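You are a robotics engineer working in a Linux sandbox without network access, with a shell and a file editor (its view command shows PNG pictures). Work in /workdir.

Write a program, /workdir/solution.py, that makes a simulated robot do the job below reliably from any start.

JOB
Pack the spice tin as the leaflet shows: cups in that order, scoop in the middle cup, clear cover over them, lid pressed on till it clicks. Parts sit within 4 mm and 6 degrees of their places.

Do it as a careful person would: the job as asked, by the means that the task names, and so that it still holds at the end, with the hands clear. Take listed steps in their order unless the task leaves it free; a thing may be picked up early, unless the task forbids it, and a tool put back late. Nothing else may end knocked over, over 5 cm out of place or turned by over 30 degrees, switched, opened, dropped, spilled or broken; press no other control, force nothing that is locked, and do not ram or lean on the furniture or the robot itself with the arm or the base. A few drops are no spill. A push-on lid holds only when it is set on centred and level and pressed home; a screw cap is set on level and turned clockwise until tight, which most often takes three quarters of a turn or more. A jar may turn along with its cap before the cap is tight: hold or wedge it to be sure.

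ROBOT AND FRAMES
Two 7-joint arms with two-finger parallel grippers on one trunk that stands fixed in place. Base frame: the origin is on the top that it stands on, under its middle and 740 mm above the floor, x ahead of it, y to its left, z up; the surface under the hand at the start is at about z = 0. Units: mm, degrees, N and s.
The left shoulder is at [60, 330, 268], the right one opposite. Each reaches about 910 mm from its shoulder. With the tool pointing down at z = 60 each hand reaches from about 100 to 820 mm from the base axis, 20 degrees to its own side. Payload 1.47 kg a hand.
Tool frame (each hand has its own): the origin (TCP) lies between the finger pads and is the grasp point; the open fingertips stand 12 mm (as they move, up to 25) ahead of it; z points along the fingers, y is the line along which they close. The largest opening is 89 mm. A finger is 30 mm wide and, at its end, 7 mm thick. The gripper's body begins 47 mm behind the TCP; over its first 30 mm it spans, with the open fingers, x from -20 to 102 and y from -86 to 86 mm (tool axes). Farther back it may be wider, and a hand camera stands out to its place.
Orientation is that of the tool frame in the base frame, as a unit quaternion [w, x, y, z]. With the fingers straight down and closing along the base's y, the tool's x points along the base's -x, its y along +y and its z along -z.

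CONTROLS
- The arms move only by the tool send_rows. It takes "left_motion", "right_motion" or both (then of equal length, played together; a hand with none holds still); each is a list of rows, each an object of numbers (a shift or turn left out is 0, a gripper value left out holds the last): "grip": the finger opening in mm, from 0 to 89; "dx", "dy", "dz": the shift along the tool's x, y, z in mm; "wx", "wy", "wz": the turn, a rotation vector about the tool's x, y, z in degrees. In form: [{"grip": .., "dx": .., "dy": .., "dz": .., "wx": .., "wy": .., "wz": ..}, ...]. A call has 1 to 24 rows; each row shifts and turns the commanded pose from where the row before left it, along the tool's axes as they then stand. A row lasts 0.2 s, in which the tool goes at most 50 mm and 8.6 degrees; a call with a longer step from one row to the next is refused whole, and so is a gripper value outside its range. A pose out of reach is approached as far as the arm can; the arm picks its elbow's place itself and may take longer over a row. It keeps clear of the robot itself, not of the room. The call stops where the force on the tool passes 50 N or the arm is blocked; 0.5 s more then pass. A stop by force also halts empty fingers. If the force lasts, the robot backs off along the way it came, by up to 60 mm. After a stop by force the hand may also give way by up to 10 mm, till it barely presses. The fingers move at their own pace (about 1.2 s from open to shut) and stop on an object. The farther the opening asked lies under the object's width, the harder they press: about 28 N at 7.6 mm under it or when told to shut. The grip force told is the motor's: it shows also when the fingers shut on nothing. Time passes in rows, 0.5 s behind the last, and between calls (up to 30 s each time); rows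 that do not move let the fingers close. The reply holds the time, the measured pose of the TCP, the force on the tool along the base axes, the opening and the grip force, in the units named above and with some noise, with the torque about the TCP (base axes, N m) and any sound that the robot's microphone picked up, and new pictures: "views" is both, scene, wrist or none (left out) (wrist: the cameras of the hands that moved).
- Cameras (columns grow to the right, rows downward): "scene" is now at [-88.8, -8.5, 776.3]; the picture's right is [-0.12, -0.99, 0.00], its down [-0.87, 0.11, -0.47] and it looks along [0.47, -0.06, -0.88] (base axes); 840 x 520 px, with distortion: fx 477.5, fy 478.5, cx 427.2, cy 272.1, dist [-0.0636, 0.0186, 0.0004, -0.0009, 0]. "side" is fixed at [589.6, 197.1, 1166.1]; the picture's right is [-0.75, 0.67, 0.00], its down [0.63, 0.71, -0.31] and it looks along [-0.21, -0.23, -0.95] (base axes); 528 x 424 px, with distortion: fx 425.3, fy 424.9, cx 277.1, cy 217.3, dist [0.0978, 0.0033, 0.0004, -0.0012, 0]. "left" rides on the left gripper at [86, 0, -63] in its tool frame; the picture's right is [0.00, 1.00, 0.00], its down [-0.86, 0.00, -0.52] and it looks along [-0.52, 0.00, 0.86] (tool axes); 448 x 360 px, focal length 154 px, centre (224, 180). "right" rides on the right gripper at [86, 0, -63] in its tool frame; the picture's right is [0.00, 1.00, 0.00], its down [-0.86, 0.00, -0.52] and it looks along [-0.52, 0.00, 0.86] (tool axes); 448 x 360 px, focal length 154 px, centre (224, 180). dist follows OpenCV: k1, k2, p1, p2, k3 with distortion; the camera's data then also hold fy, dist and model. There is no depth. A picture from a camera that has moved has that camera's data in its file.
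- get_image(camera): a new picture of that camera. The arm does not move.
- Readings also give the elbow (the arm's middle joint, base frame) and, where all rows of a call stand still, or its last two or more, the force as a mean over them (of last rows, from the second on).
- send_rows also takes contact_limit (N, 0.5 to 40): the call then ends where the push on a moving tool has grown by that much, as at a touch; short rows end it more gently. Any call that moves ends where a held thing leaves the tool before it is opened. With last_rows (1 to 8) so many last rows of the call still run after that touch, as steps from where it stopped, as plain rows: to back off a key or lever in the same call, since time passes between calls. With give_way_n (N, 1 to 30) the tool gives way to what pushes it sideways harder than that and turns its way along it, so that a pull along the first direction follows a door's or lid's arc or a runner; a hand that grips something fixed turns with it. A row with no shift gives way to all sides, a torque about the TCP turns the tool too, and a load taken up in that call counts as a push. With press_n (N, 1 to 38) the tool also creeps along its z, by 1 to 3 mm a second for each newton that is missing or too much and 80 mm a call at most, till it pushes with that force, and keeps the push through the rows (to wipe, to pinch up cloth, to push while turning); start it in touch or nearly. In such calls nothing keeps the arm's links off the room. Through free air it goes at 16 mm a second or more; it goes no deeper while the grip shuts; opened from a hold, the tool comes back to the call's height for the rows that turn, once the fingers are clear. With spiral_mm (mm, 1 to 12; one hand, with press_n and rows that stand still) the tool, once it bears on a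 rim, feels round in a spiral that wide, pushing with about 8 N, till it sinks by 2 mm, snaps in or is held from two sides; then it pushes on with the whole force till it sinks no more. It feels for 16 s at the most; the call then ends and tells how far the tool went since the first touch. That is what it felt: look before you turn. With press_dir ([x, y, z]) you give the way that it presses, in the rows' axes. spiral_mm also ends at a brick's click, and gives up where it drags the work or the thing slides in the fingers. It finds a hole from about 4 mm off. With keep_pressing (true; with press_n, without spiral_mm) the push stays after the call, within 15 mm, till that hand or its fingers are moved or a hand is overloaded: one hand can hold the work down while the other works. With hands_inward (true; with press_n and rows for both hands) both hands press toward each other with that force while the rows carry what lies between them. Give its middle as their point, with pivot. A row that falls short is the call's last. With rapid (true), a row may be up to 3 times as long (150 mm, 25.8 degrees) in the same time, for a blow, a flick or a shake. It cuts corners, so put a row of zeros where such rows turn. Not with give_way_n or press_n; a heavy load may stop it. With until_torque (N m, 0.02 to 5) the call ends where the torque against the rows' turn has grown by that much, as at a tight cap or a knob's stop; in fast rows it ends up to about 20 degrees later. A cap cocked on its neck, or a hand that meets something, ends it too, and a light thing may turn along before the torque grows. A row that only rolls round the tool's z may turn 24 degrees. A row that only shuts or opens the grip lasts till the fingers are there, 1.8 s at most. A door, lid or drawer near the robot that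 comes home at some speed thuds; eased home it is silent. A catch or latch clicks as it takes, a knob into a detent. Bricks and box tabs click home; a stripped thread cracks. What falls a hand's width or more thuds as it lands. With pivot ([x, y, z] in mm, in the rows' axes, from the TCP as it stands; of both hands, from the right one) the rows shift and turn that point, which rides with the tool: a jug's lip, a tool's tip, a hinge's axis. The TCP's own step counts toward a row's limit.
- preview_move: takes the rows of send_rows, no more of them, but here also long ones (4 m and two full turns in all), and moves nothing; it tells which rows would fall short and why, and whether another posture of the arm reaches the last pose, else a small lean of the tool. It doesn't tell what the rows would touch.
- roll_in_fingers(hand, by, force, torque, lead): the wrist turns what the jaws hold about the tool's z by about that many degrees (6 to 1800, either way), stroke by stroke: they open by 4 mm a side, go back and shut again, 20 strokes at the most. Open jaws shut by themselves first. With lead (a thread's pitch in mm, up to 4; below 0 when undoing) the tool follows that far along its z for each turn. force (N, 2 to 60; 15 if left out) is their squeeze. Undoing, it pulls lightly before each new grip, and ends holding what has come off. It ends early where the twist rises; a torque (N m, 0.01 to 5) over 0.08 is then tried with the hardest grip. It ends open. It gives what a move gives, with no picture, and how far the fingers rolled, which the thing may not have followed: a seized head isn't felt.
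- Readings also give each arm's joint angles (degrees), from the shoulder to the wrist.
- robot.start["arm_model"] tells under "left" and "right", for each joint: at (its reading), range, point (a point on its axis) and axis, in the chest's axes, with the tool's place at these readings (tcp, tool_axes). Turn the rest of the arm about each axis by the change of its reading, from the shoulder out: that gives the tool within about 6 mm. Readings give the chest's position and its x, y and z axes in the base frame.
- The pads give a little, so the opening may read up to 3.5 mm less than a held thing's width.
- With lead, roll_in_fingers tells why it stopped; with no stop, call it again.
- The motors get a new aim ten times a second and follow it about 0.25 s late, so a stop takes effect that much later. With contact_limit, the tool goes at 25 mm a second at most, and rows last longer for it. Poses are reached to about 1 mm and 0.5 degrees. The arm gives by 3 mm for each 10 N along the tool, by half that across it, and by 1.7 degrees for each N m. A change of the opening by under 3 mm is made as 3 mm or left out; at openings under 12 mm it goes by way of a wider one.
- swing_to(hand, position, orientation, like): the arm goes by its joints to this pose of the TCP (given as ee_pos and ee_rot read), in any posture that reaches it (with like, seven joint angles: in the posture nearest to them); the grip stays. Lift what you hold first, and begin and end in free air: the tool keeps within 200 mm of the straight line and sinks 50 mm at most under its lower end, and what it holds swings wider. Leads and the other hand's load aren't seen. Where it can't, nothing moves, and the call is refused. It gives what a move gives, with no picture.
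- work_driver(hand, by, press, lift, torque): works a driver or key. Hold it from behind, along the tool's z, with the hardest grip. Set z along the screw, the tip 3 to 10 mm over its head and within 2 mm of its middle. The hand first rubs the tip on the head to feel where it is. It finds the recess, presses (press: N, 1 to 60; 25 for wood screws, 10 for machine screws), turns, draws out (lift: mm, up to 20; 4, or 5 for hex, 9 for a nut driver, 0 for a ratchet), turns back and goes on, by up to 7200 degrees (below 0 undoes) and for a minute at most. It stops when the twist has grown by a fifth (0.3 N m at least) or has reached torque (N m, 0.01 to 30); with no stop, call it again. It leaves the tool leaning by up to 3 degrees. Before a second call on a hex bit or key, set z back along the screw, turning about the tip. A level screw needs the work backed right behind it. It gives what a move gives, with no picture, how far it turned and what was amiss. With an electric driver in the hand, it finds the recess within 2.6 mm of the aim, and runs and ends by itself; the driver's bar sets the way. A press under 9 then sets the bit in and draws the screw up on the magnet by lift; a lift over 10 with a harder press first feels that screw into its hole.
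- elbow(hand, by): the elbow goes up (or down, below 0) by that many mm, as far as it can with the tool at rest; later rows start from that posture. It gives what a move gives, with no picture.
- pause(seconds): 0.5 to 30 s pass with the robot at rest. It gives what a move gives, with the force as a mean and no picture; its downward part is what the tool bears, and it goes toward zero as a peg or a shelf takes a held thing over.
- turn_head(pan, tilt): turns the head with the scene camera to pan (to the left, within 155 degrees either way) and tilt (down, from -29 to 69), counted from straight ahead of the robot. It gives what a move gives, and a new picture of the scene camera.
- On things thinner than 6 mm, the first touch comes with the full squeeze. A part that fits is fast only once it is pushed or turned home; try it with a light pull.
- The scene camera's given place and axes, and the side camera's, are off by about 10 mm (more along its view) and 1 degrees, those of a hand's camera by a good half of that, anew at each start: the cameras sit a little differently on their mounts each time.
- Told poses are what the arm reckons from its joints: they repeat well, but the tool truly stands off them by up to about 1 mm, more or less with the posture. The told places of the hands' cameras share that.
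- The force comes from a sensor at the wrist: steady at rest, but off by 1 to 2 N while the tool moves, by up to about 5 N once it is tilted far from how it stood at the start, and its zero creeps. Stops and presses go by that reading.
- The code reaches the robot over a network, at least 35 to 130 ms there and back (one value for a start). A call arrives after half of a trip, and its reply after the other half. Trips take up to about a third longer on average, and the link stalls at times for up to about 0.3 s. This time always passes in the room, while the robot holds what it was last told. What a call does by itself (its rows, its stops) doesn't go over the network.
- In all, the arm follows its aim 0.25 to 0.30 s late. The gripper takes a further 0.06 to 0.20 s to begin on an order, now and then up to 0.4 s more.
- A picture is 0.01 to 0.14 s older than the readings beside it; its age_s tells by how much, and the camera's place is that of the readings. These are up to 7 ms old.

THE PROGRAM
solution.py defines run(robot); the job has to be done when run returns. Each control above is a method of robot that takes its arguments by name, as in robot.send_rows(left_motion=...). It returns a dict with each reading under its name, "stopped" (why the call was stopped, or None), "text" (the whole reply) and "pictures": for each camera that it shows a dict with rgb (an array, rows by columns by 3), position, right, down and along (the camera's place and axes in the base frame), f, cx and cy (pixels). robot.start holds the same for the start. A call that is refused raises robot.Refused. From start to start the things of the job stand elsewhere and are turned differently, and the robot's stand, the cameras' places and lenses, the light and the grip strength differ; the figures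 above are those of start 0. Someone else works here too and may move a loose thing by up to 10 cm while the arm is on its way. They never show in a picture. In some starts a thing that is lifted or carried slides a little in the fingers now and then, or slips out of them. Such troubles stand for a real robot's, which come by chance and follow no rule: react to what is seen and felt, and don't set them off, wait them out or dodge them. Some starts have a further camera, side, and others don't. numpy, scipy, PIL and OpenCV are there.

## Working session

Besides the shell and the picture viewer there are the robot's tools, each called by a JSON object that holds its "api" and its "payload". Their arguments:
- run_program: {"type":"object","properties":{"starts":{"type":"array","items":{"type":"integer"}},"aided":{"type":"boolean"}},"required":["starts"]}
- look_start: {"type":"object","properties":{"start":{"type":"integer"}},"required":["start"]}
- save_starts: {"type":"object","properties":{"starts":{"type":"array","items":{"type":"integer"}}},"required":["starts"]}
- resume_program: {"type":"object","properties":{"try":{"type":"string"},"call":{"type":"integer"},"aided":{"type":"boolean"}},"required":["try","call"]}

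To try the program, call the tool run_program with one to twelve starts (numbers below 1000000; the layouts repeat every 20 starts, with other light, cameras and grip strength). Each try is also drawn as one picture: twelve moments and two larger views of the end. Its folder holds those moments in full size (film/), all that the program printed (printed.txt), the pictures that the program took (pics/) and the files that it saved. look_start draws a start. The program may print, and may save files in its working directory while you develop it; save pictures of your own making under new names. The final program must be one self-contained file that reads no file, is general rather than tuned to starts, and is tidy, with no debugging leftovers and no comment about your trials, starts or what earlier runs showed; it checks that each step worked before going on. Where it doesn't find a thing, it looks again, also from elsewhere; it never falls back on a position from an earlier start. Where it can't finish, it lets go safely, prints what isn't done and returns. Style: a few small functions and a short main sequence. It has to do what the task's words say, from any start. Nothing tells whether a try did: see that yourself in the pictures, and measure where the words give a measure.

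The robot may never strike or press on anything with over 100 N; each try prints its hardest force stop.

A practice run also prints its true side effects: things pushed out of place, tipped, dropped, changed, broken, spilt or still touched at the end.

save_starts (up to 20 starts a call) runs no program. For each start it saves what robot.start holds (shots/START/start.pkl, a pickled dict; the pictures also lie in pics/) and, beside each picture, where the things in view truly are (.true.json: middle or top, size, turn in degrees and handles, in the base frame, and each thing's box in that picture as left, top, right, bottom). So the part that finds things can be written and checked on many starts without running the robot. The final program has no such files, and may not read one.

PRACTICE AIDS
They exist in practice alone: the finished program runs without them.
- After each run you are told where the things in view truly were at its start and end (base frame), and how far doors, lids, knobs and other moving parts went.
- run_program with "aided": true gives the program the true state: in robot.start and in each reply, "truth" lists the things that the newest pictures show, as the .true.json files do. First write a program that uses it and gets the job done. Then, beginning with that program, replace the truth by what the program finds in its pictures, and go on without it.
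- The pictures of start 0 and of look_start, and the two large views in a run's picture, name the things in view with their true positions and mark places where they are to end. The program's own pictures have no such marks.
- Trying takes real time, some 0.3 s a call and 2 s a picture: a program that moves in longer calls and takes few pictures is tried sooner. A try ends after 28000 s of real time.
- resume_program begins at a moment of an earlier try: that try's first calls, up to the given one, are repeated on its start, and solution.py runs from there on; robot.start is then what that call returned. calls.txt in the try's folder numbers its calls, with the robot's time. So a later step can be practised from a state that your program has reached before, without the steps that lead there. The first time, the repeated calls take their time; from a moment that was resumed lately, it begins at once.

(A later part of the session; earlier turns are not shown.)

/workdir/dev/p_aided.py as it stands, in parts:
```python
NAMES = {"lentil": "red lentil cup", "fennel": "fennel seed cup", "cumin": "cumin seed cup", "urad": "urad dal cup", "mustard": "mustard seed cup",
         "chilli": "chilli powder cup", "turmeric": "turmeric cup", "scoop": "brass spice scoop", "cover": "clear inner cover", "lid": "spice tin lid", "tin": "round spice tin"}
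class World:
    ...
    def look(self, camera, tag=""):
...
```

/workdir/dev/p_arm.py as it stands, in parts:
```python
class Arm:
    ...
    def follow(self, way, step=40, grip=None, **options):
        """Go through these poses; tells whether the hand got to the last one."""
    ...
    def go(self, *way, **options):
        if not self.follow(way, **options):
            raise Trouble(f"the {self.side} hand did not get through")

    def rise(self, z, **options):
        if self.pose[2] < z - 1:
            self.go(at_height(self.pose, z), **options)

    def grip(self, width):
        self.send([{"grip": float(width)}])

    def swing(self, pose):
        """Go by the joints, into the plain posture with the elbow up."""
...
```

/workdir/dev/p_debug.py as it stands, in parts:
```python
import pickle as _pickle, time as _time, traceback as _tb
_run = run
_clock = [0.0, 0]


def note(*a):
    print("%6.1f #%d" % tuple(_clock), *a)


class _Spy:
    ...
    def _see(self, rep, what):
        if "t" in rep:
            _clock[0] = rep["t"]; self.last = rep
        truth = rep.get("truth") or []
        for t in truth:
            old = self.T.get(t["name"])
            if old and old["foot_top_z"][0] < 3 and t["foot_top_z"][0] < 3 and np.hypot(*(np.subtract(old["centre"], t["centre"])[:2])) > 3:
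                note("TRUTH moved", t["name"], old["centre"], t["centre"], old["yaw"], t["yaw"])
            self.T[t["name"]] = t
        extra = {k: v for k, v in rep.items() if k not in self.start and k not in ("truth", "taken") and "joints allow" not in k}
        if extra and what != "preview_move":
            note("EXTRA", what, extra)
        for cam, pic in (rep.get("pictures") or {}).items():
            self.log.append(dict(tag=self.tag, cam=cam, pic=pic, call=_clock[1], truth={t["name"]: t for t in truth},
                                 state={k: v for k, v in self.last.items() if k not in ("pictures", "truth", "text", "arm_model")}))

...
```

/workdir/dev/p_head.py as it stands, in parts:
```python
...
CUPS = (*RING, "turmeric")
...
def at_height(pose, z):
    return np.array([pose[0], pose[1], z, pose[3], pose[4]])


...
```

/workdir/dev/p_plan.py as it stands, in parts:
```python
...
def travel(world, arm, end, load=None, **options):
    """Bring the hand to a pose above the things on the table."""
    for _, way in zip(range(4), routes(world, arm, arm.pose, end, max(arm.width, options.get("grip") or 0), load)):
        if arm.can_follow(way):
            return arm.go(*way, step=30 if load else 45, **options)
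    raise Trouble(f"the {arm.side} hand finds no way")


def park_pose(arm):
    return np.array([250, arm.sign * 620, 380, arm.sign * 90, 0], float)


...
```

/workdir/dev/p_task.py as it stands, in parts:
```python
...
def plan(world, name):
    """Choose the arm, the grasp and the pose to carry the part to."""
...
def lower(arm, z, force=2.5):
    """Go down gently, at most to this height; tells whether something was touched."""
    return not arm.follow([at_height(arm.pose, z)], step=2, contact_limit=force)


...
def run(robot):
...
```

```bash
cd /workdir
cat > dev/logs.py <<'E'
import pickle,glob,cv2,numpy as np,sys
def load(run):
    f=glob.glob(f'/workdir/runs/{run}*/log.pkl')[0] if not run.endswith('.pkl') else run
    L=pickle.load(open(f,'rb'))
    for e in L: e['pic']['rgb']=cv2.imdecode(np.frombuffer(e['pic'].pop('png'),np.uint8),1)
    return L
def mont(ims,cols,out,sc=1,labels=None):
    ims=[cv2.resize(np.ascontiguousarray(i),None,fx=sc,fy=sc,interpolation=cv2.INTER_CUBIC if sc>=1 else cv2.INTER_AREA) for i in ims]
    if labels:
        for i,l in zip(ims,labels): cv2.putText(i,l,(3,14),0,0.45,(0,255,255),1)
    H=max(i.shape[0] for i in ims);W=max(i.shape[1] for i in ims)
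    ims=[cv2.copyMakeBorder(i,0,H-i.shape[0],0,W-i.shape[1],0) for i in ims]
    while len(ims)%cols: ims.append(ims[0]*0)
    cv2.imwrite(out,np.vstack([np.hstack(ims[i:i+cols]) for i in range(0,len(ims),cols)]))
if __name__=='__main__':
    # logs.py run scale cols call,call,...|tagprefix
    L=load(sys.argv[1])
    if len(sys.argv)==2: print([(e['call'],e['tag'],e['cam'][0]) for e in L]); sys.exit()
    sel=sys.argv[4].split(',')
    E=[e for e in L if str(e['call']) in sel or any(not s.isdigit() and e['tag'].startswith(s) for s in sel)]
    mont([e['pic']['rgb'][::-1,::-1,::-1] if e['cam']!='scene' else e['pic']['rgb'][:,:,::-1] for e in E],int(sys.argv[3]),'/workdir/view/a.png',float(sys.argv[2]),['%d %s'%(e['call'],e['tag']) for e in E])
E
python3 dev/logs.py 007 0.9 4 "check turm,held scoop,check scoop,held urad,sight scoop,held cover"; grep -A14 "#255 align" runs/007*/printed.txt | grep follow | cut -c1-120
```

```text
 290.6 #256 follow right [373.9  82.4  85.   90.    0. ] miss [0.3 0.5 0.2] 0.32 
 292.8 #257 follow right [373.9  82.4  59.9  90.    0. ] miss [ 0.3  0.4 -0.3] 0.26 
 294.2 #258 follow right [373.9  82.4  50.9  90.    0. ] miss [-0.2 -0.3  6.1] 0.36 stopped in row 4 (right hand): the f
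 298.4 #261 follow right [373.8  82.1 110.   90.2  -0. ] miss [ 0.  -0.3 -0.5] 0.3 
 300.2 #263 follow right [374.1  52.  125.   90.2   0. ] miss [-0.5  0.2 -0.3] 0.18 
 301.4 #265 follow right [374.1  52.  150.   90.2   0. ] miss [0.3 0.1 0.6] 0.37 
 306.7 #267 follow right [ 259.9 -566.2  361.6  -75.6    0. ] miss [ 1.2 -1.   1.3] 0.26 
 307.9 #268 follow right [ 250. -620.  380.  -90.    0.] miss [ 1.6 -0.6  1. ] 0.3 
```

View /workdir/view/a.png

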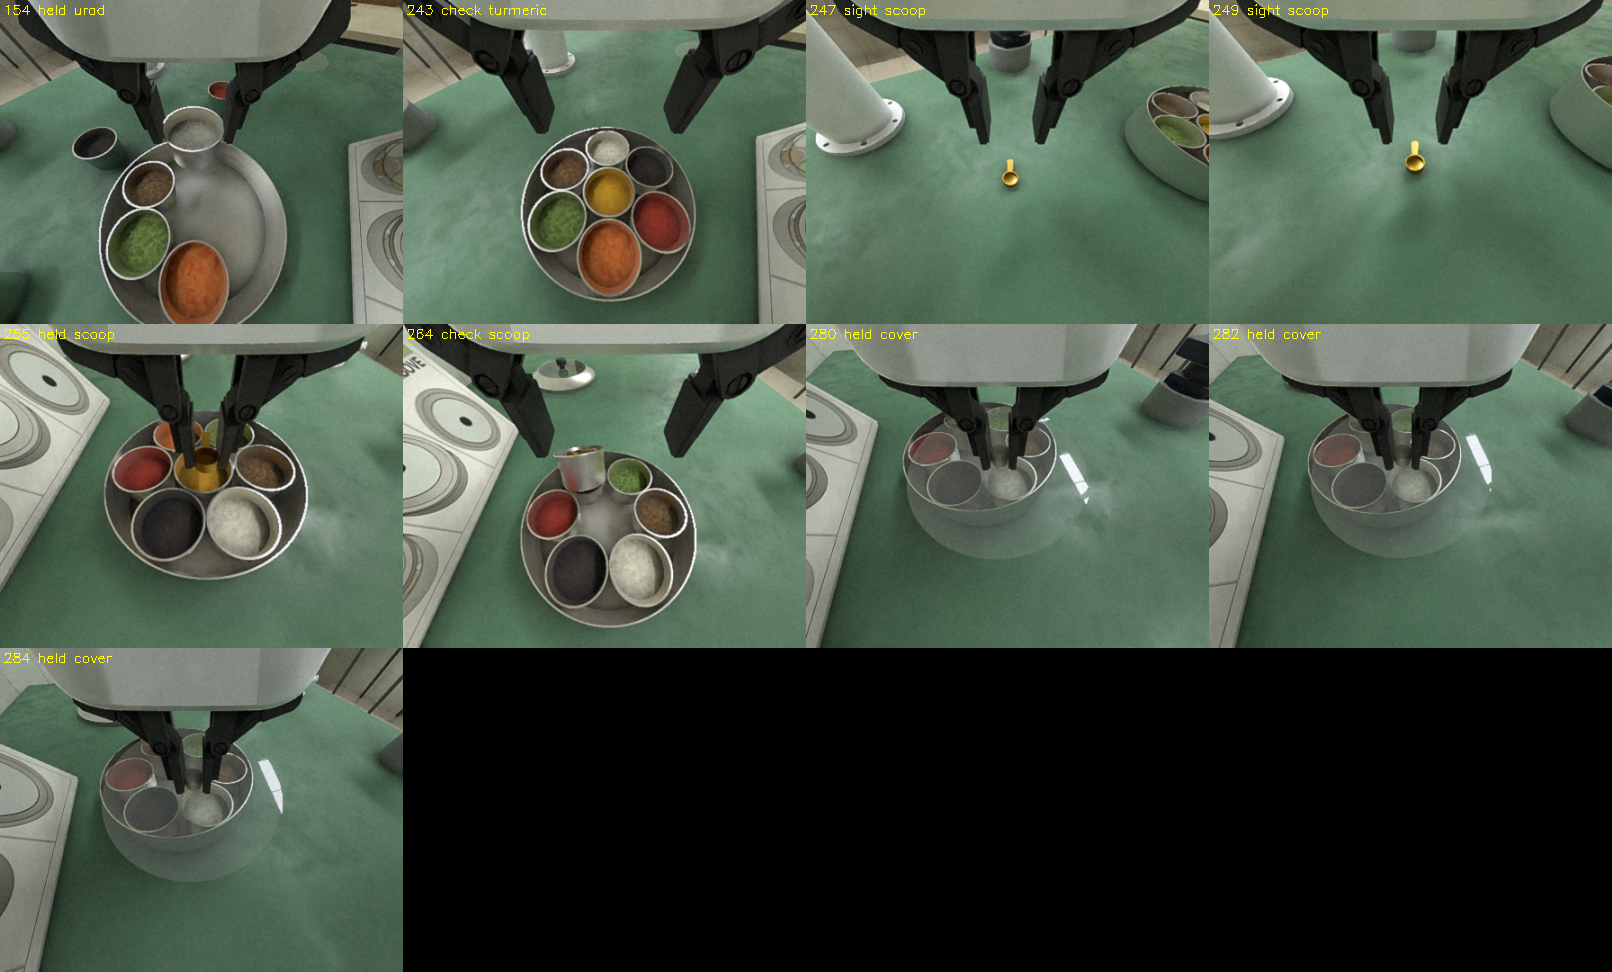

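```bash
cd /workdir
python3 - <<'E'
s=open('dev/p_debug.py').read()
s=s.replace('''if k not in self.start and k not in ("truth", "taken") and "joints allow" not in k}''','''if k not in self.start and k not in ("truth", "taken") and "joints allow" not in k and "mean force" not in k and "stopped in" not in k}''')
s=s.replace('_run = run\n','_run = run\nnp.set_printoptions(suppress=True)\n')
open('dev/p_debug.py','w').write(s)
E
cat > dev/t_slip.py <<'E'
def run(robot):
    world = World(robot)
    for arm in world.arms:
        arm.follow([at_height(arm.pose, 380)], grip=88)
    for arm in world.arms:
        arm.swing(park_pose(arm)); arm.parked = True
    for cam in ("scene", "left", "right"):
        world.look(cam, "survey")
    k = 0
    for name in sorted(CUPS, key=lambda n: world.spots[n][1]):
        if min(np.linalg.norm(world.spots[name][:2] - a.base) for a in world.arms) < 175: continue
        k += 1
        try:
            arm, grasp, over = plan(world, name)
            deep = 20 * (k % 2)
            travel(world, arm, at_height(grasp, 100), grip=72)
            world.look(arm.side, "sight " + name)
            grasp[:2] = world.spots[name][:2]; grasp[2] -= deep
            arm.go(at_height(grasp, 100)); arm.go(grasp, step=20); arm.grip(44)
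            def state(m):
                t = robot.T[NAMES[name]]
                note("STATE", name, "deep" if deep else "shallow", m, np.round(arm.axes.T @ (np.array(t["centre"]) - arm.position)), "z", t["foot_top_z"][0], "tilt", t["tilt"], "w", arm.width, arm.reply[arm.side + "_grip_force"], arm.reply["stopped"] or "")
            state("grip")
            ok = arm.follow([at_height(grasp, grasp[2] + 58)], step=15); state("lift")
            if ok:
                ok = arm.follow([at_height(grasp, grasp[2] + 58) + [-30, 0, 0, 30, 0], at_height(grasp, grasp[2] + 58)], step=10); state("carry")
            if ok:
                arm.go(at_height(grasp, grasp[2] + 12), step=20); lower(arm, grasp[2] - 2)
            arm.grip(72); arm.rise(110)
        except Trouble as t:
            note("TROUBLE", t)
E
cat dev/p_head.py dev/p_arm.py dev/p_plan.py dev/p_aided.py dev/p_task.py dev/t_slip.py dev/p_debug.py > solution.py
```

```text
(no output)
```

{"api": "run_program", "payload": {"starts": [1,3,7,9,12,18], "aided": true}}

```text
start 1: the program ran to its end; ended at 105 s after 78 calls; force stops 0; side effects: none; picture: runs/008_start1/film.png
truly, at the start (base frame, mm): round spice tin middle [374.0, 82.0, 24.0], turned -78.0 degrees; turmeric cup middle [249.0, -82.0, 20.0], turned -117.0 degrees; chilli powder cup middle [312.0, 287.0, 20.0], turned -72.0 degrees; mustard seed cup middle [212.0, 90.0, 20.0], turned 42.0 degrees; urad dal cup middle [470.0, 318.0, 20.0], turned 80.0 degrees; cumin seed cup middle [412.0, -80.0, 20.0], turned 163.0 degrees; fennel seed cup middle [119.0, 184.0, 20.0], turned 42.0 degrees; red lentil cup middle [205.0, 364.0, 20.0], turned -72.0 degrees; brass spice scoop middle [269.0, -170.0, 6.0], turned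 148.0 degrees; clear inner cover middle [407.0, 606.0, 8.0], turned -21.0 degrees; spice tin lid middle [497.0, -353.0, 24.0], turned -130.0 degrees; leaflet middle [645.0, 98.0, 133.0], turned -89.0 degrees
truly, at the end (base frame, mm): round spice tin middle [374.0, 82.0, 24.0], turned -78.0 degrees; turmeric cup middle [195.0, -106.0, 20.0], turned -89.0 degrees; chilli powder cup middle [313.0, 288.0, 20.0], turned -72.0 degrees; mustard seed cup middle [213.0, 90.0, 20.0], turned 43.0 degrees; urad dal cup middle [470.0, 319.0, 20.0], turned 75.0 degrees; cumin seed cup middle [413.0, -80.0, 20.0], turned 162.0 degrees; fennel seed cup middle [119.0, 184.0, 20.0], turned 42.0 degrees; red lentil cup middle [205.0, 364.0, 20.0], turned -72.0 degrees; brass spice scoop middle [269.0, -170.0, 6.0], turned 148.0 degrees; clear inner cover middle [407.0, 606.0, 8.0], turned -21.0 degrees; spice tin lid middle [497.0, -353.0, 24.0], turned -130.0 degrees; leaflet middle [645.0, 98.0, 133.0], turned -89.0 degrees
25.5 
  66.4 #47 follow left [ 212.    90.    91.7 -150.     0. ] miss [-0.1  0.   0.3] 0.46 
  66.4 #47 STATE mustard deep lift [ 0. -0. 14.] z 58.0 tilt 0 w 55.2 25.6 
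  68.8 #48 follow left [ 212.    90.    91.7 -150.     0. ] miss [ 0.1 -0.5 -0.3] 0.28 
  68.8 #48 STATE mustard deep carry [-0.  0. 13.] z 57.0 tilt 0 w 55.2 26.2 
  70.3 #49 follow left [ 212.    90.    45.7 -150.     0. ] miss [-0.4  0.   0.3] 0.38 
  72.4 #50 follow left [ 212.    90.    31.7 -150.     0. ] miss [ 1.2 -0.2  2.2] 0.23 stopped in row 8 (left hand): the force on the tool changed by as much as was asked; the commanded pose now lies on the row's line, as far along as the tool got
  75.9 #53 follow left [ 213.2   89.8  110.  -150.     0.2] miss [-1.1  0.1 -0.6] 0.17 
  77.9 #56 follow left [ 312.  287.  100. -120.    0.] miss [0.7 0.9 0.5] 0.19 
  79.0 #58 follow left [ 312.  287.  100. -120.    0.] miss [-0.3 -0.3  0.5] 0.15 
  80.4 #59 follow left [ 312.   287.    53.7 -120.     0. ] miss [ 0.1 -0.4 -0.3] 0.15 
  81.9 #60 STATE chilli shallow grip [-0.  0. 34.] z 0.0 tilt 0 w 55.2 25.0 
  83.5 #61 follow left [ 312.   287.   111.7 -120.     0. ] miss [0.3 0.2 0.2] 0.15 
  83.5 #61 STATE chilli shallow lift [-0.  1. 34.] z 58.0 tilt 0 w 55.2 25.2 
  85.9 #62 follow left [ 312.   287.   111.7 -120.     0. ] miss [-0.1  0.2  0. ] 0.32 
  85.9 #62 STATE chilli shallow carry [-1.  0. 34.] z 58.0 tilt 1 w 55.2 25.1 
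  87.3 #63 follow left [ 312.   287.    65.7 -120.     0. ] miss [-0.2 -0.4 -0.2] 0.46 
  89.6 #64 follow left [ 312.   287.    51.7 -120.     0. ] miss [ 0.5 -0.3  2.1] 0.36 stopped in row 8 (left hand): the force on the tool changed by as much as was asked; the commanded pose now lies on the row's line, as far along as the tool got
  93.1 #67 follow left [ 312.5  286.7  110.  -120.     0.2] miss [-0.3  0.7  0. ] 0.17 
  95.7 #70 follow left [470. 318. 100. -60.   0.] miss [ 0.1 -0.6 -1.1] 0.28 
  96.8 #72 follow left [470. 318. 100. -60.   0.] miss [-0.4  0.   0.2] 0.36 
  98.5 #73 follow left [470.  318.   33.7 -60.    0. ] miss [ 0.9  0.2 -0.1] 0.36 
  99.9 #74 STATE urad deep grip [ 0.  0. 14.] z 0.0 tilt 0 w 55.2 26.0 
 101.6 #75 follow left [470.  318.   91.7 -60.    0. ] miss [-0.1  0.1  0.3] 0.36 stopped in row 5 (left hand): the held thing left the tool; the commanded pose is now the measured one
 102.7 #76 STATE urad deep lift [-0. -1. 72.] z 0.0 tilt 0 w 43.6 0.0 
 105.1 #78 follow left [469.8 318.  110.  -59.7   0.3] miss [0.3 0.  0.7] 0.15 
END cpu 1.0

start 3: the program ran to its end; ended at 144 s after 108 calls; force stops 0; side effects: none; picture: runs/008_start3/film.png
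truly, at the start (base frame, mm): round spice tin middle [267.0, 1.0, 24.0], turned 91.0 degrees; turmeric cup middle [437.0, 104.0, 20.0], turned 26.0 degrees; chilli powder cup middle [477.0, 330.0, 20.0], turned -57.0 degrees; mustard seed cup middle [465.0, 1.0, 20.0], turned 49.0 degrees; urad dal cup middle [276.0, 298.0, 20.0], turned 17.0 degrees; cumin seed cup middle [221.0, 200.0, 20.0], turned 121.0 degrees; fennel seed cup middle [394.0, 238.0, 20.0], turned 31.0 degrees; red lentil cup middle [228.0, 397.0, 20.0], turned -50.0 degrees; brass spice scoop middle [133.0, -117.0, 6.0], turned 118.0 degrees; clear inner cover middle [450.0, 519.0, 8.0], turned 41.0 degrees; spice tin lid middle [366.0, -328.0, 24.0], turned -164.0 degrees; leaflet middle [641.0, 54.0, 133.0], turned -93.0 degrees
truly, at the end (base frame, mm): round spice tin middle [267.0, 1.0, 24.0], turned 91.0 degrees; turmeric cup middle [437.0, 105.0, 20.0], turned 25.0 degrees; chilli powder cup middle [477.0, 329.0, 20.0], turned -57.0 degrees; mustard seed cup middle [465.0, 0.0, 20.0], turned 49.0 degrees; urad dal cup middle [277.0, 297.0, 20.0], turned 17.0 degrees; cumin seed cup middle [222.0, 200.0, 20.0], turned 122.0 degrees; fennel seed cup middle [394.0, 238.0, 20.0], turned 30.0 degrees; red lentil cup middle [229.0, 397.0, 20.0], turned -50.0 degrees; brass spice scoop middle [133.0, -117.0, 6.0], turned 118.0 degrees; clear inner cover middle [450.0, 519.0, 8.0], turned 41.0 degrees; spice tin lid middle [366.0, -328.0, 24.0], turned -164.0 degrees
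 -60.    0. ] miss [-0.3 -0.3  0.5] 0.34 
 104.4 #77 follow left [276.  298.   31.7 -60.    0. ] miss [0.1 0.  2. ] 0.27 stopped in row 8 (left hand): the force on the tool changed by as much as was asked; the commanded pose now lies on the row's line, as far along as the tool got
 107.8 #80 follow left [276.  298.  110.  -59.9  -0.2] miss [-0.3  0.   0.1] 0.14 
 110.6 #83 follow left [ 477.  330.  100. -120.    0.] miss [1.  0.4 0.2] 0.16 
 111.7 #85 follow left [ 477.  330.  100. -120.    0.] miss [-0.8 -1.2  0.2] 0.15 
 113.1 #86 follow left [ 477.   330.    53.7 -120.     0. ] miss [ 0.   1.1 -0.3] 0.15 
 114.5 #87 STATE chilli shallow grip [ 1. -0. 34.] z 0.0 tilt 0 w 55.5 23.4 
 116.1 #88 follow left [ 477.   330.   111.7 -120.     0. ] miss [ 0.3 -0.1  0.5] 0.52 
 116.1 #88 STATE chilli shallow lift [ 1. -0. 33.] z 58.0 tilt 1 w 55.5 23.7 
 118.5 #89 follow left [ 477.   330.   111.7 -120.     0. ] miss [-0.1  0.  -0.5] 0.49 
 118.5 #89 STATE chilli shallow carry [ 1.  0. 33.] z 57.0 tilt 0 w 55.5 24.0 
 120.0 #90 follow left [ 477.   330.    65.7 -120.     0. ] miss [0.2 0.  0. ] 0.3 
 122.2 #91 follow left [ 477.   330.    51.7 -120.     0. ] miss [ 0.1 -0.5  2.1] 0.27 stopped in row 8 (left hand): the force on the tool changed by as much as was asked; the commanded pose now lies on the row's line, as far along as the tool got
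 125.6 #94 follow left [ 477.1  329.5  110.  -120.1   -0.2] miss [-0.3  0.1  0.3] 0.14 
 128.6 #97 follow left [228. 397. 100. -60.   0.] miss [-0.1  0.2  0. ] 0.26 
 129.7 #99 follow left [228. 397. 100. -60.   0.] miss [ 0.3 -0.5  0.2] 0.32 
 132.0 #100 follow left [228.  397.   33.7 -60.    0. ] miss [-0.8  0.5  0. ] 0.16 
 133.4 #101 STATE lentil deep grip [ 0.  0. 14.] z 0.0 tilt 0 w 55.2 24.1 
 135.1 #102 follow left [228.  397.   91.7 -60.    0. ] miss [0.4 0.1 0.1] 0.47 
 135.1 #102 STATE lentil deep lift [ 0. -1. 14.] z 58.0 tilt 1 w 55.2 23.9 
 137.4 #103 follow left [228.  397.   91.7 -60.    0. ] miss [ 0.6 -0.3 -0.3] 0.26 
 137.4 #103 STATE lentil deep carry [ 1.  0. 13.] z 58.0 tilt 0 w 55.2 23.7 
 138.9 #104 follow left [228.  397.   45.7 -60.    0. ] miss [-1.  -0.2  0.5] 0.19 
 141.0 #105 follow left [228.  397.   31.7 -60.    0. ] miss [0.4 0.8 2. ] 0.19 stopped in row 8 (left hand): the force on the tool changed by as much as was asked; the commanded pose now lies on the row's line, as far along as the tool got
 144.4 #108 follow left [228.4 397.8 110.  -59.8   0.1] miss [ 0.  -0.5 -0.1] 0.19 
END cpu 1.2

start 7: the program ran to its end; ended at 136 s after 97 calls; force stops 0; side effects: none; picture: runs/008_start7/film.png
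truly, at the start (base frame, mm): round spice tin middle [332.0, 82.0, 24.0], turned -85.0 degrees; turmeric cup middle [484.0, 45.0, 20.0], turned -36.0 degrees; chilli powder cup middle [228.0, 226.0, 20.0], turned -82.0 degrees; mustard seed cup middle [182.0, -212.0, 20.0], turned -144.0 degrees; urad dal cup middle [169.0, 6.0, 20.0], turned -93.0 degrees; cumin seed cup middle [389.0, -81.0, 20.0], turned 159.0 degrees; fennel seed cup middle [454.0, 325.0, 20.0], turned 77.0 degrees; red lentil cup middle [275.0, 381.0, 20.0], turned -37.0 degrees; brass spice scoop middle [250.0, -235.0, 6.0], turned -84.0 degrees; clear inner cover middle [476.0, 504.0, 8.0], turned 145.0 degrees; spice tin lid middle [507.0, -319.0, 24.0], turned 77.0 degrees; leaflet middle [639.0, 100.0, 133.0], turned -90.0 degrees
truly, at the end (base frame, mm): round spice tin middle [332.0, 82.0, 24.0], turned -85.0 degrees; turmeric cup middle [485.0, 44.0, 20.0], turned -37.0 degrees; chilli powder cup middle [227.0, 226.0, 20.0], turned -82.0 degrees; mustard seed cup middle [182.0, -212.0, 20.0], turned -144.0 degrees; urad dal cup middle [170.0, 6.0, 20.0], turned -93.0 degrees; cumin seed cup middle [389.0, -80.0, 20.0], turned 159.0 degrees; fennel seed cup middle [454.0, 324.0, 20.0], turned 77.0 degrees; red lentil cup middle [274.0, 382.0, 20.0], turned -37.0 degrees; brass spice scoop middle [250.0, -235.0, 6.0], turned -84.0 degrees; clear inner cover middle [476.0, 504.0, 8.0], turned 145.0 degrees; spice tin lid middle [507.0, -319.0, 24.0], turned 77.0 degrees
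91.6 #65 follow left [ 228.   226.    51.7 -150.     0. ] miss [0.2 0.5 1.9] 0.44 stopped in row 8 (left hand): the force on the tool changed by as much as was asked; the commanded pose now lies on the row's line, as far along as the tool got
  95.2 #68 follow left [ 228.2  226.5  110.  -149.6    0.2] miss [-0.4  0.   0.7] 0.17 
 100.5 #71 follow left [413.7 307.4 101.8  22.6   0. ] miss [ 0.9 -0.1 -0.4] 0.37 
 102.3 #72 follow left [454. 325. 100.  60.   0.] miss [-0.1  0.1 -1.1] 0.34 
 103.4 #74 follow left [454. 325. 100.  60.   0.] miss [0.2 0.3 0. ] 0.47 
 105.0 #75 follow left [454.  325.   33.7  60.    0. ] miss [ 0.1  0.2 -0.1] 0.25 
 106.4 #76 STATE fennel deep grip [-0.  0. 14.] z 0.0 tilt 0 w 55.3 27.9 
 108.0 #77 follow left [454.  325.   91.7  60.    0. ] miss [ 0.2 -0.6 -0.1] 0.16 
 108.0 #77 STATE fennel deep lift [-0.  0. 14.] z 57.0 tilt 0 w 55.3 27.1 
 110.4 #78 follow left [454.  325.   91.7  60.    0. ] miss [-0.2  0.6  0.7] 0.38 
 110.4 #78 STATE fennel deep carry [-1. -0. 14.] z 58.0 tilt 0 w 55.3 28.1 
 111.8 #79 follow left [454.  325.   45.7  60.    0. ] miss [-0.3  0.  -0.9] 0.3 
 113.9 #80 follow left [454.  325.   31.7  60.    0. ] miss [ 0.1 -0.6  2.2] 0.36 stopped in row 8 (left hand): the force on the tool changed by as much as was asked; the commanded pose now lies on the row's line, as far along as the tool got
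 117.5 #83 follow left [454.2 324.5 110.   59.7   0.1] miss [ 0.  -0.3  0.2] 0.07 
 121.6 #86 follow left [275. 381. 100. -60.   0.] miss [-0.3  0.3  0.8] 0.34 
 122.7 #88 follow left [275. 381. 100. -60.   0.] miss [-0.3 -0.2 -0.4] 0.36 
 124.0 #89 follow left [275.  381.   53.7 -60.    0. ] miss [ 0.4 -0.2 -0.4] 0.26 
 125.4 #90 STATE lentil shallow grip [-0.  0. 34.] z 0.0 tilt 0 w 54.7 27.1 
 127.0 #91 follow left [275.  381.  111.7 -60.    0. ] miss [0.2 0.2 0.5] 0.26 
 127.0 #91 STATE lentil shallow lift [-0.  0. 34.] z 58.0 tilt 0 w 54.7 27.6 
 129.4 #92 follow left [275.  381.  111.7 -60.    0. ] miss [-0.5  0.4  0. ] 0.3 
 129.4 #92 STATE lentil shallow carry [ 0.  1. 34.] z 58.0 tilt 0 w 54.7 27.4 
 130.8 #93 follow left [275.  381.   65.7 -60.    0. ] miss [ 0.1 -1.1 -0.2] 0.3 
 133.0 #94 follow left [275.  381.   51.7 -60.    0. ] miss [0.  0.8 2.1] 0.2 stopped in row 8 (left hand): the force on the tool changed by as much as was asked; the commanded pose now lies on the row's line, as far along as the tool got
 136.3 #97 follow left [275.  381.8 110.  -60.2  -0.1] miss [-0.4 -0.3 -0.1] 0.06 
END cpu 1.1

start 9: the program ran to its end; ended at 148 s after 110 calls; force stops 0; side effects: none; picture: runs/008_start9/film.png
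truly, at the start (base frame, mm): round spice tin middle [340.0, 50.0, 24.0], turned -90.0 degrees; turmeric cup middle [426.0, 199.0, 20.0], turned -13.0 degrees; chilli powder cup middle [197.0, 453.0, 20.0], turned -116.0 degrees; mustard seed cup middle [425.0, -161.0, 20.0], turned -137.0 degrees; urad dal cup middle [103.0, 76.0, 20.0], turned -132.0 degrees; cumin seed cup middle [189.0, -30.0, 20.0], turned -137.0 degrees; fennel seed cup middle [287.0, -124.0, 20.0], turned 17.0 degrees; red lentil cup middle [234.0, 193.0, 20.0], turned 153.0 degrees; brass spice scoop middle [414.0, -81.0, 6.0], turned 126.0 degrees; clear inner cover middle [461.0, 408.0, 8.0], turned -151.0 degrees; spice tin lid middle [400.0, -348.0, 24.0], turned -80.0 degrees; leaflet middle [639.0, 52.0, 133.0], turned -89.0 degrees
truly, at the end (base frame, mm): round spice tin middle [340.0, 50.0, 24.0], turned -90.0 degrees; turmeric cup middle [427.0, 199.0, 20.0], turned -13.0 degrees; chilli powder cup middle [197.0, 454.0, 20.0], turned -116.0 degrees; mustard seed cup middle [426.0, -159.0, 20.0], turned -137.0 degrees; urad dal cup middle [103.0, 76.0, 20.0], turned -132.0 degrees; cumin seed cup middle [189.0, -29.0, 20.0], turned -137.0 degrees; fennel seed cup middle [288.0, -123.0, 20.0], turned 17.0 degrees; red lentil cup middle [235.0, 191.0, 20.0], turned 153.0 degrees; brass spice scoop middle [414.0, -81.0, 6.0], turned 126.0 degrees; clear inner cover middle [461.0, 408.0, 8.0], turned -151.0 degrees; spice tin lid middle [400.0, -348.0, 24.0], turned -80.0 degrees
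06.6 #78 follow left [234.  193.   45.7 -60.    0. ] miss [-0.6  0.2  0.5] 0.44 
 108.8 #79 follow left [234.  193.   31.7 -60.    0. ] miss [ 0.7 -0.9  1.5] 0.3 stopped in row 8 (left hand): the force on the tool changed by as much as was asked; the commanded pose now lies on the row's line, as far along as the tool got
 112.3 #82 follow left [234.7 192.  110.  -60.3   0. ] miss [-0.4  1.   0. ] 0.16 
 114.4 #85 follow left [426. 199. 100. -75.   0.] miss [-0.1 -0.5  0.1] 0.26 
 115.5 #87 follow left [426. 199. 100. -75.   0.] miss [ 0.  -0.5  0. ] 0.23 
 117.0 #88 follow left [426.  199.   53.7 -75.    0. ] miss [0.3 0.4 0.7] 0.42 
 118.2 #89 STATE turmeric shallow grip [ 1.  0. 35.] z 0.0 tilt 0 w 55.6 19.5 
 119.8 #90 follow left [426.  199.  111.7 -75.    0. ] miss [ 0.3  0.8 -0.3] 0.12 
 119.8 #90 STATE turmeric shallow lift [ 1.  0. 34.] z 57.0 tilt 0 w 55.6 19.9 
 122.2 #91 follow left [426.  199.  111.7 -75.    0. ] miss [-0.7 -0.5 -0.4] 0.54 
 122.2 #91 STATE turmeric shallow carry [ 1. -0. 34.] z 56.0 tilt 1 w 55.6 19.7 
 123.7 #92 follow left [426.  199.   65.7 -75.    0. ] miss [0.  0.2 0. ] 0.47 
 125.9 #93 follow left [426.  199.   51.7 -75.    0. ] miss [0.9 0.  2.9] 0.12 stopped in row 8 (left hand): the force on the tool changed by as much as was asked; the commanded pose now lies on the row's line, as far along as the tool got
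 129.3 #96 follow left [426.9 199.  110.  -75.   -0.1] miss [-0.4  0.1  0.6] 0.07 
 132.0 #99 follow left [197. 453. 100. -75.   0.] miss [ 0.1 -0.8 -0.5] 0.23 
 133.1 #101 follow left [197. 453. 100. -75.   0.] miss [0.1 0.6 0.6] 0.12 
 135.5 #102 follow left [197.  453.   33.7 -75.    0. ] miss [-1.1 -0.6 -0.4] 0.49 
 136.9 #103 STATE chilli deep grip [-1. -0. 14.] z 0.0 tilt 0 w 55.1 19.7 
 138.6 #104 follow left [197.  453.   91.7 -75.    0. ] miss [0.1 0.5 0.2] 0.16 
 138.6 #104 STATE chilli deep lift [ 0.  0. 13.] z 58.0 tilt 1 w 55.1 19.7 
 141.0 #105 follow left [197.  453.   91.7 -75.    0. ] miss [0.3 0.  0.2] 0.18 
 141.0 #105 STATE chilli deep carry [-0.  0. 13.] z 58.0 tilt 1 w 55.1 20.0 
 142.4 #106 follow left [197.  453.   45.7 -75.    0. ] miss [-0.8 -0.2 -0.5] 0.26 
 144.7 #107 follow left [197.  453.   31.7 -75.    0. ] miss [0.  0.3 1.8] 0.27 stopped in row 8 (left hand): the force on the tool changed by as much as was asked; the commanded pose now lies on the row's line, as far along as the tool got
 148.2 #110 follow left [197.1 453.3 110.  -75.1  -0.1] miss [-0.1  0.1  0. ] 0.15 
END cpu 1.4

start 12: the program ran to its end; ended at 155 s after 111 calls; force stops 0; side effects: none; picture: runs/008_start12/film.png
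truly, at the start (base frame, mm): round spice tin middle [339.0, 8.0, 24.0], turned -86.0 degrees; turmeric cup middle [177.0, 69.0, 20.0], turned -70.0 degrees; chilli powder cup middle [368.0, 231.0, 20.0], turned -123.0 degrees; mustard seed cup middle [168.0, -43.0, 20.0], turned 91.0 degrees; urad dal cup middle [333.0, 343.0, 20.0], turned -147.0 degrees; cumin seed cup middle [383.0, -157.0, 20.0], turned -12.0 degrees; fennel seed cup middle [216.0, 181.0, 20.0], turned -121.0 degrees; red lentil cup middle [247.0, 265.0, 20.0], turned 91.0 degrees; brass spice scoop middle [248.0, -274.0, 6.0], turned 121.0 degrees; clear inner cover middle [402.0, 518.0, 8.0], turned 106.0 degrees; spice tin lid middle [396.0, -364.0, 24.0], turned 93.0 degrees; leaflet middle [653.0, -38.0, 133.0], turned -89.0 degrees
truly, at the end (base frame, mm): round spice tin middle [339.0, 8.0, 24.0], turned -86.0 degrees; turmeric cup middle [178.0, 70.0, 20.0], turned -70.0 degrees; chilli powder cup middle [368.0, 231.0, 20.0], turned -123.0 degrees; mustard seed cup middle [168.0, -43.0, 20.0], turned 90.0 degrees; urad dal cup middle [332.0, 343.0, 20.0], turned -147.0 degrees; cumin seed cup middle [383.0, -158.0, 20.0], turned -11.0 degrees; fennel seed cup middle [272.0, 173.0, 20.0], turned -120.0 degrees; red lentil cup middle [247.0, 265.0, 20.0], turned 91.0 degrees; brass spice scoop middle [248.0, -274.0, 6.0], turned 121.0 degrees; clear inner cover middle [402.0, 518.0, 8.0], turned 106.0 degrees; spice tin lid middle [396.0, -364.0, 24.0], turned 93.0 degrees
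low left [ 368.   231.    45.7 -135.     0. ] miss [ 0.   0.  -0.2] 0.31 
 114.7 #80 follow left [ 368.   231.    31.7 -135.     0. ] miss [ 0.1 -0.1  2.5] 0.31 stopped in row 8 (left hand): the force on the tool changed by as much as was asked; the commanded pose now lies on the row's line, as far along as the tool got
 118.2 #83 follow left [ 368.2  230.9  110.  -134.8   -0.3] miss [-0.7 -0.1 -0.5] 0.02 
 121.3 #86 follow left [247. 265. 100. -60.   0.] miss [ 0.8 -0.1  0.1] 0.0 
 122.4 #88 follow left [247. 265. 100. -60.   0.] miss [-0.4  0.   0.1] 0.15 
 125.0 #89 follow left [247.  265.   53.7 -60.    0. ] miss [0.  0.3 0. ] 0.23 
 126.5 #90 STATE lentil shallow grip [-0.  1. 34.] z 0.0 tilt 0 w 55.2 27.5 
 128.1 #91 follow left [247.  265.  111.7 -60.    0. ] miss [-0.3 -0.2  0.5] 0.11 
 128.1 #91 STATE lentil shallow lift [ 0.  1. 34.] z 58.0 tilt 0 w 55.2 27.1 
 130.5 #92 follow left [247.  265.  111.7 -60.    0. ] miss [ 0.7 -0.1 -0.4] 0.19 
 130.5 #92 STATE lentil shallow carry [ 0.  1. 34.] z 57.0 tilt 1 w 55.2 27.5 
 131.9 #93 follow left [247.  265.   65.7 -60.    0. ] miss [-0.4  0.3  0.5] 0.34 
 134.1 #94 follow left [247.  265.   51.7 -60.    0. ] miss [0.2 0.3 2.4] 0.26 stopped in row 8 (left hand): the force on the tool changed by as much as was asked; the commanded pose now lies on the row's line, as far along as the tool got
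 137.6 #97 follow left [247.2 265.3 110.  -60.3   0. ] miss [-0.1 -0.1 -0.3] 0.11 
 139.2 #100 follow left [333. 343. 100. -60.   0.] miss [ 0.2  0.4 -0.4] 0.28 
 140.4 #102 follow left [333. 343. 100. -60.   0.] miss [0.2 0.  0.6] 0.25 
 142.0 #103 follow left [333.  343.   33.7 -60.    0. ] miss [-0.8  0.3 -0.5] 0.28 
 143.4 #104 STATE urad deep grip [ 0.  0. 14.] z 0.0 tilt 0 w 55.2 28.1 
 145.1 #105 follow left [333.  343.   91.7 -60.    0. ] miss [ 0.7 -0.8  0.2] 0.26 
 145.1 #105 STATE urad deep lift [-0.  1. 13.] z 59.0 tilt 0 w 55.2 28.0 
 147.5 #106 follow left [333.  343.   91.7 -60.    0. ] miss [-0.3  0.6  0.4] 0.16 
 147.5 #106 STATE urad deep carry [ 0.  1. 13.] z 59.0 tilt 0 w 55.2 27.9 
 148.9 #107 follow left [333.  343.   45.7 -60.    0. ] miss [-0.3  0.1 -0.5] 0.26 
 151.2 #108 follow left [333.  343.   31.7 -60.    0. ] miss [0.1 0.2 1.7] 0.25 stopped in row 8 (left hand): the force on the tool changed by as much as was asked; the commanded pose now lies on the row's line, as far along as the tool got
 154.7 #111 follow left [333.1 343.2 110.  -59.7   0. ] miss [-0.6 -0.2  0.2] 0.0 
END cpu 1.2

start 18: the program ran to its end; ended at 158 s after 111 calls; force stops 0; side effects: none; picture: runs/008_start18/film.png
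truly, at the start (base frame, mm): round spice tin middle [321.0, -21.0, 24.0], turned -79.0 degrees; turmeric cup middle [150.0, -103.0, 20.0], turned 154.0 degrees; chilli powder cup middle [166.0, 62.0, 20.0], turned 27.0 degrees; mustard seed cup middle [291.0, -218.0, 20.0], turned 61.0 degrees; urad dal cup middle [481.0, 125.0, 20.0], turned -21.0 degrees; cumin seed cup middle [416.0, -197.0, 20.0], turned 73.0 degrees; fennel seed cup middle [364.0, 181.0, 20.0], turned -83.0 degrees; red lentil cup middle [216.0, 204.0, 20.0], turned 21.0 degrees; brass spice scoop middle [505.0, 48.0, 6.0], turned -58.0 degrees; clear inner cover middle [334.0, 452.0, 8.0], turned -179.0 degrees; spice tin lid middle [371.0, -439.0, 24.0], turned -92.0 degrees; leaflet middle [639.0, -15.0, 133.0], turned -89.0 degrees
truly, at the end (base frame, mm): round spice tin middle [321.0, -21.0, 24.0], turned -79.0 degrees; turmeric cup middle [152.0, -103.0, 20.0], turned 154.0 degrees; chilli powder cup middle [167.0, 62.0, 20.0], turned 26.0 degrees; mustard seed cup middle [291.0, -218.0, 20.0], turned 60.0 degrees; urad dal cup middle [481.0, 123.0, 20.0], turned -21.0 degrees; cumin seed cup middle [416.0, -197.0, 20.0], turned 73.0 degrees; fennel seed cup middle [364.0, 181.0, 20.0], turned -83.0 degrees; red lentil cup middle [217.0, 203.0, 20.0], turned 21.0 degrees; brass spice scoop middle [505.0, 48.0, 6.0], turned -58.0 degrees; clear inner cover middle [334.0, 452.0, 8.0], turned -179.0 degrees; spice tin lid middle [371.0, -439.0, 24.0], turned -92.0 degrees
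llow left [481.  125.   45.7 -60.    0. ] miss [0.6 0.3 0.3] 0.16 
 115.0 #80 follow left [481.  125.   31.7 -60.    0. ] miss [ 0.2 -0.4  2.7] 0.34 stopped in row 8 (left hand): the force on the tool changed by as much as was asked; the commanded pose now lies on the row's line, as far along as the tool got
 118.4 #83 follow left [481.1 124.6 110.  -60.    0.2] miss [-0.6  0.3 -0.2] 0.3 
 122.8 #86 follow left [364. 181. 100.  60.   0.] miss [ 0.3 -0.4  0.3] 0.11 
 123.8 #88 follow left [364. 181. 100.  60.   0.] miss [ 0.5 -0.4  0.3] 0.11 
 125.3 #89 follow left [364.  181.   53.7  60.    0. ] miss [-0.6  0.2  0.1] 0.11 
 126.7 #90 STATE fennel shallow grip [-0. -0. 34.] z 0.0 tilt 0 w 55.8 27.7 
 128.3 #91 follow left [364.  181.  111.7  60.    0. ] miss [ 0.4  0.1 -0.5] 0.11 
 128.3 #91 STATE fennel shallow lift [-0. -0. 34.] z 57.0 tilt 0 w 55.8 27.3 
 130.7 #92 follow left [364.  181.  111.7  60.    0. ] miss [-0.3 -0.4  0.1] 0.41 
 130.7 #92 STATE fennel shallow carry [ 0.  0. 34.] z 58.0 tilt 1 w 55.8 27.7 
 132.1 #93 follow left [364.  181.   65.7  60.    0. ] miss [-0.2  0.2  0.1] 0.15 
 134.3 #94 follow left [364.  181.   51.7  60.    0. ] miss [ 0.1 -0.2  2.3] 0.25 stopped in row 8 (left hand): the force on the tool changed by as much as was asked; the commanded pose now lies on the row's line, as far along as the tool got
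 137.8 #97 follow left [364.1 180.8 110.   60.1   0.1] miss [-0.3  0.3  0.4] 0.2 
 142.1 #100 follow left [216. 204. 100. -60.   0.] miss [ 0.4 -0.3  0. ] 0.36 
 143.2 #102 follow left [216. 204. 100. -60.   0.] miss [ 0.2 -0.2 -0.2] 0.15 
 144.9 #103 follow left [216.  204.   33.7 -60.    0. ] miss [-0.2  0.9 -0.1] 0.15 
 146.3 #104 STATE lentil deep grip [ 0.  0. 14.] z 0.0 tilt 0 w 55.0 27.9 
 147.9 #105 follow left [216.  204.   91.7 -60.    0. ] miss [-0.4 -0.6 -0.1] 0.15 
 147.9 #105 STATE lentil deep lift [ 1. -0. 14.] z 58.0 tilt 0 w 55.0 28.1 
 150.5 #106 follow left [216.  204.   91.7 -60.    0. ] miss [ 0.7 -0.4  0.5] 0.28 
 150.5 #106 STATE lentil deep carry [ 0.  1. 14.] z 58.0 tilt 0 w 55.0 27.8 
 151.9 #107 follow left [216.  204.   45.7 -60.    0. ] miss [-0.7  0.5 -0.1] 0.2 
 154.1 #108 follow left [216.  204.   31.7 -60.    0. ] miss [ 1.  -0.7  2.4] 0.19 stopped in row 8 (left hand): the force on the tool changed by as much as was asked; the commanded pose now lies on the row's line, as far along as the tool got
 157.8 #111 follow left [217.  203.4 110.  -59.7  -0.1] miss [-0.7  0.6  0.2] 0.07 
END cpu 1.2
```

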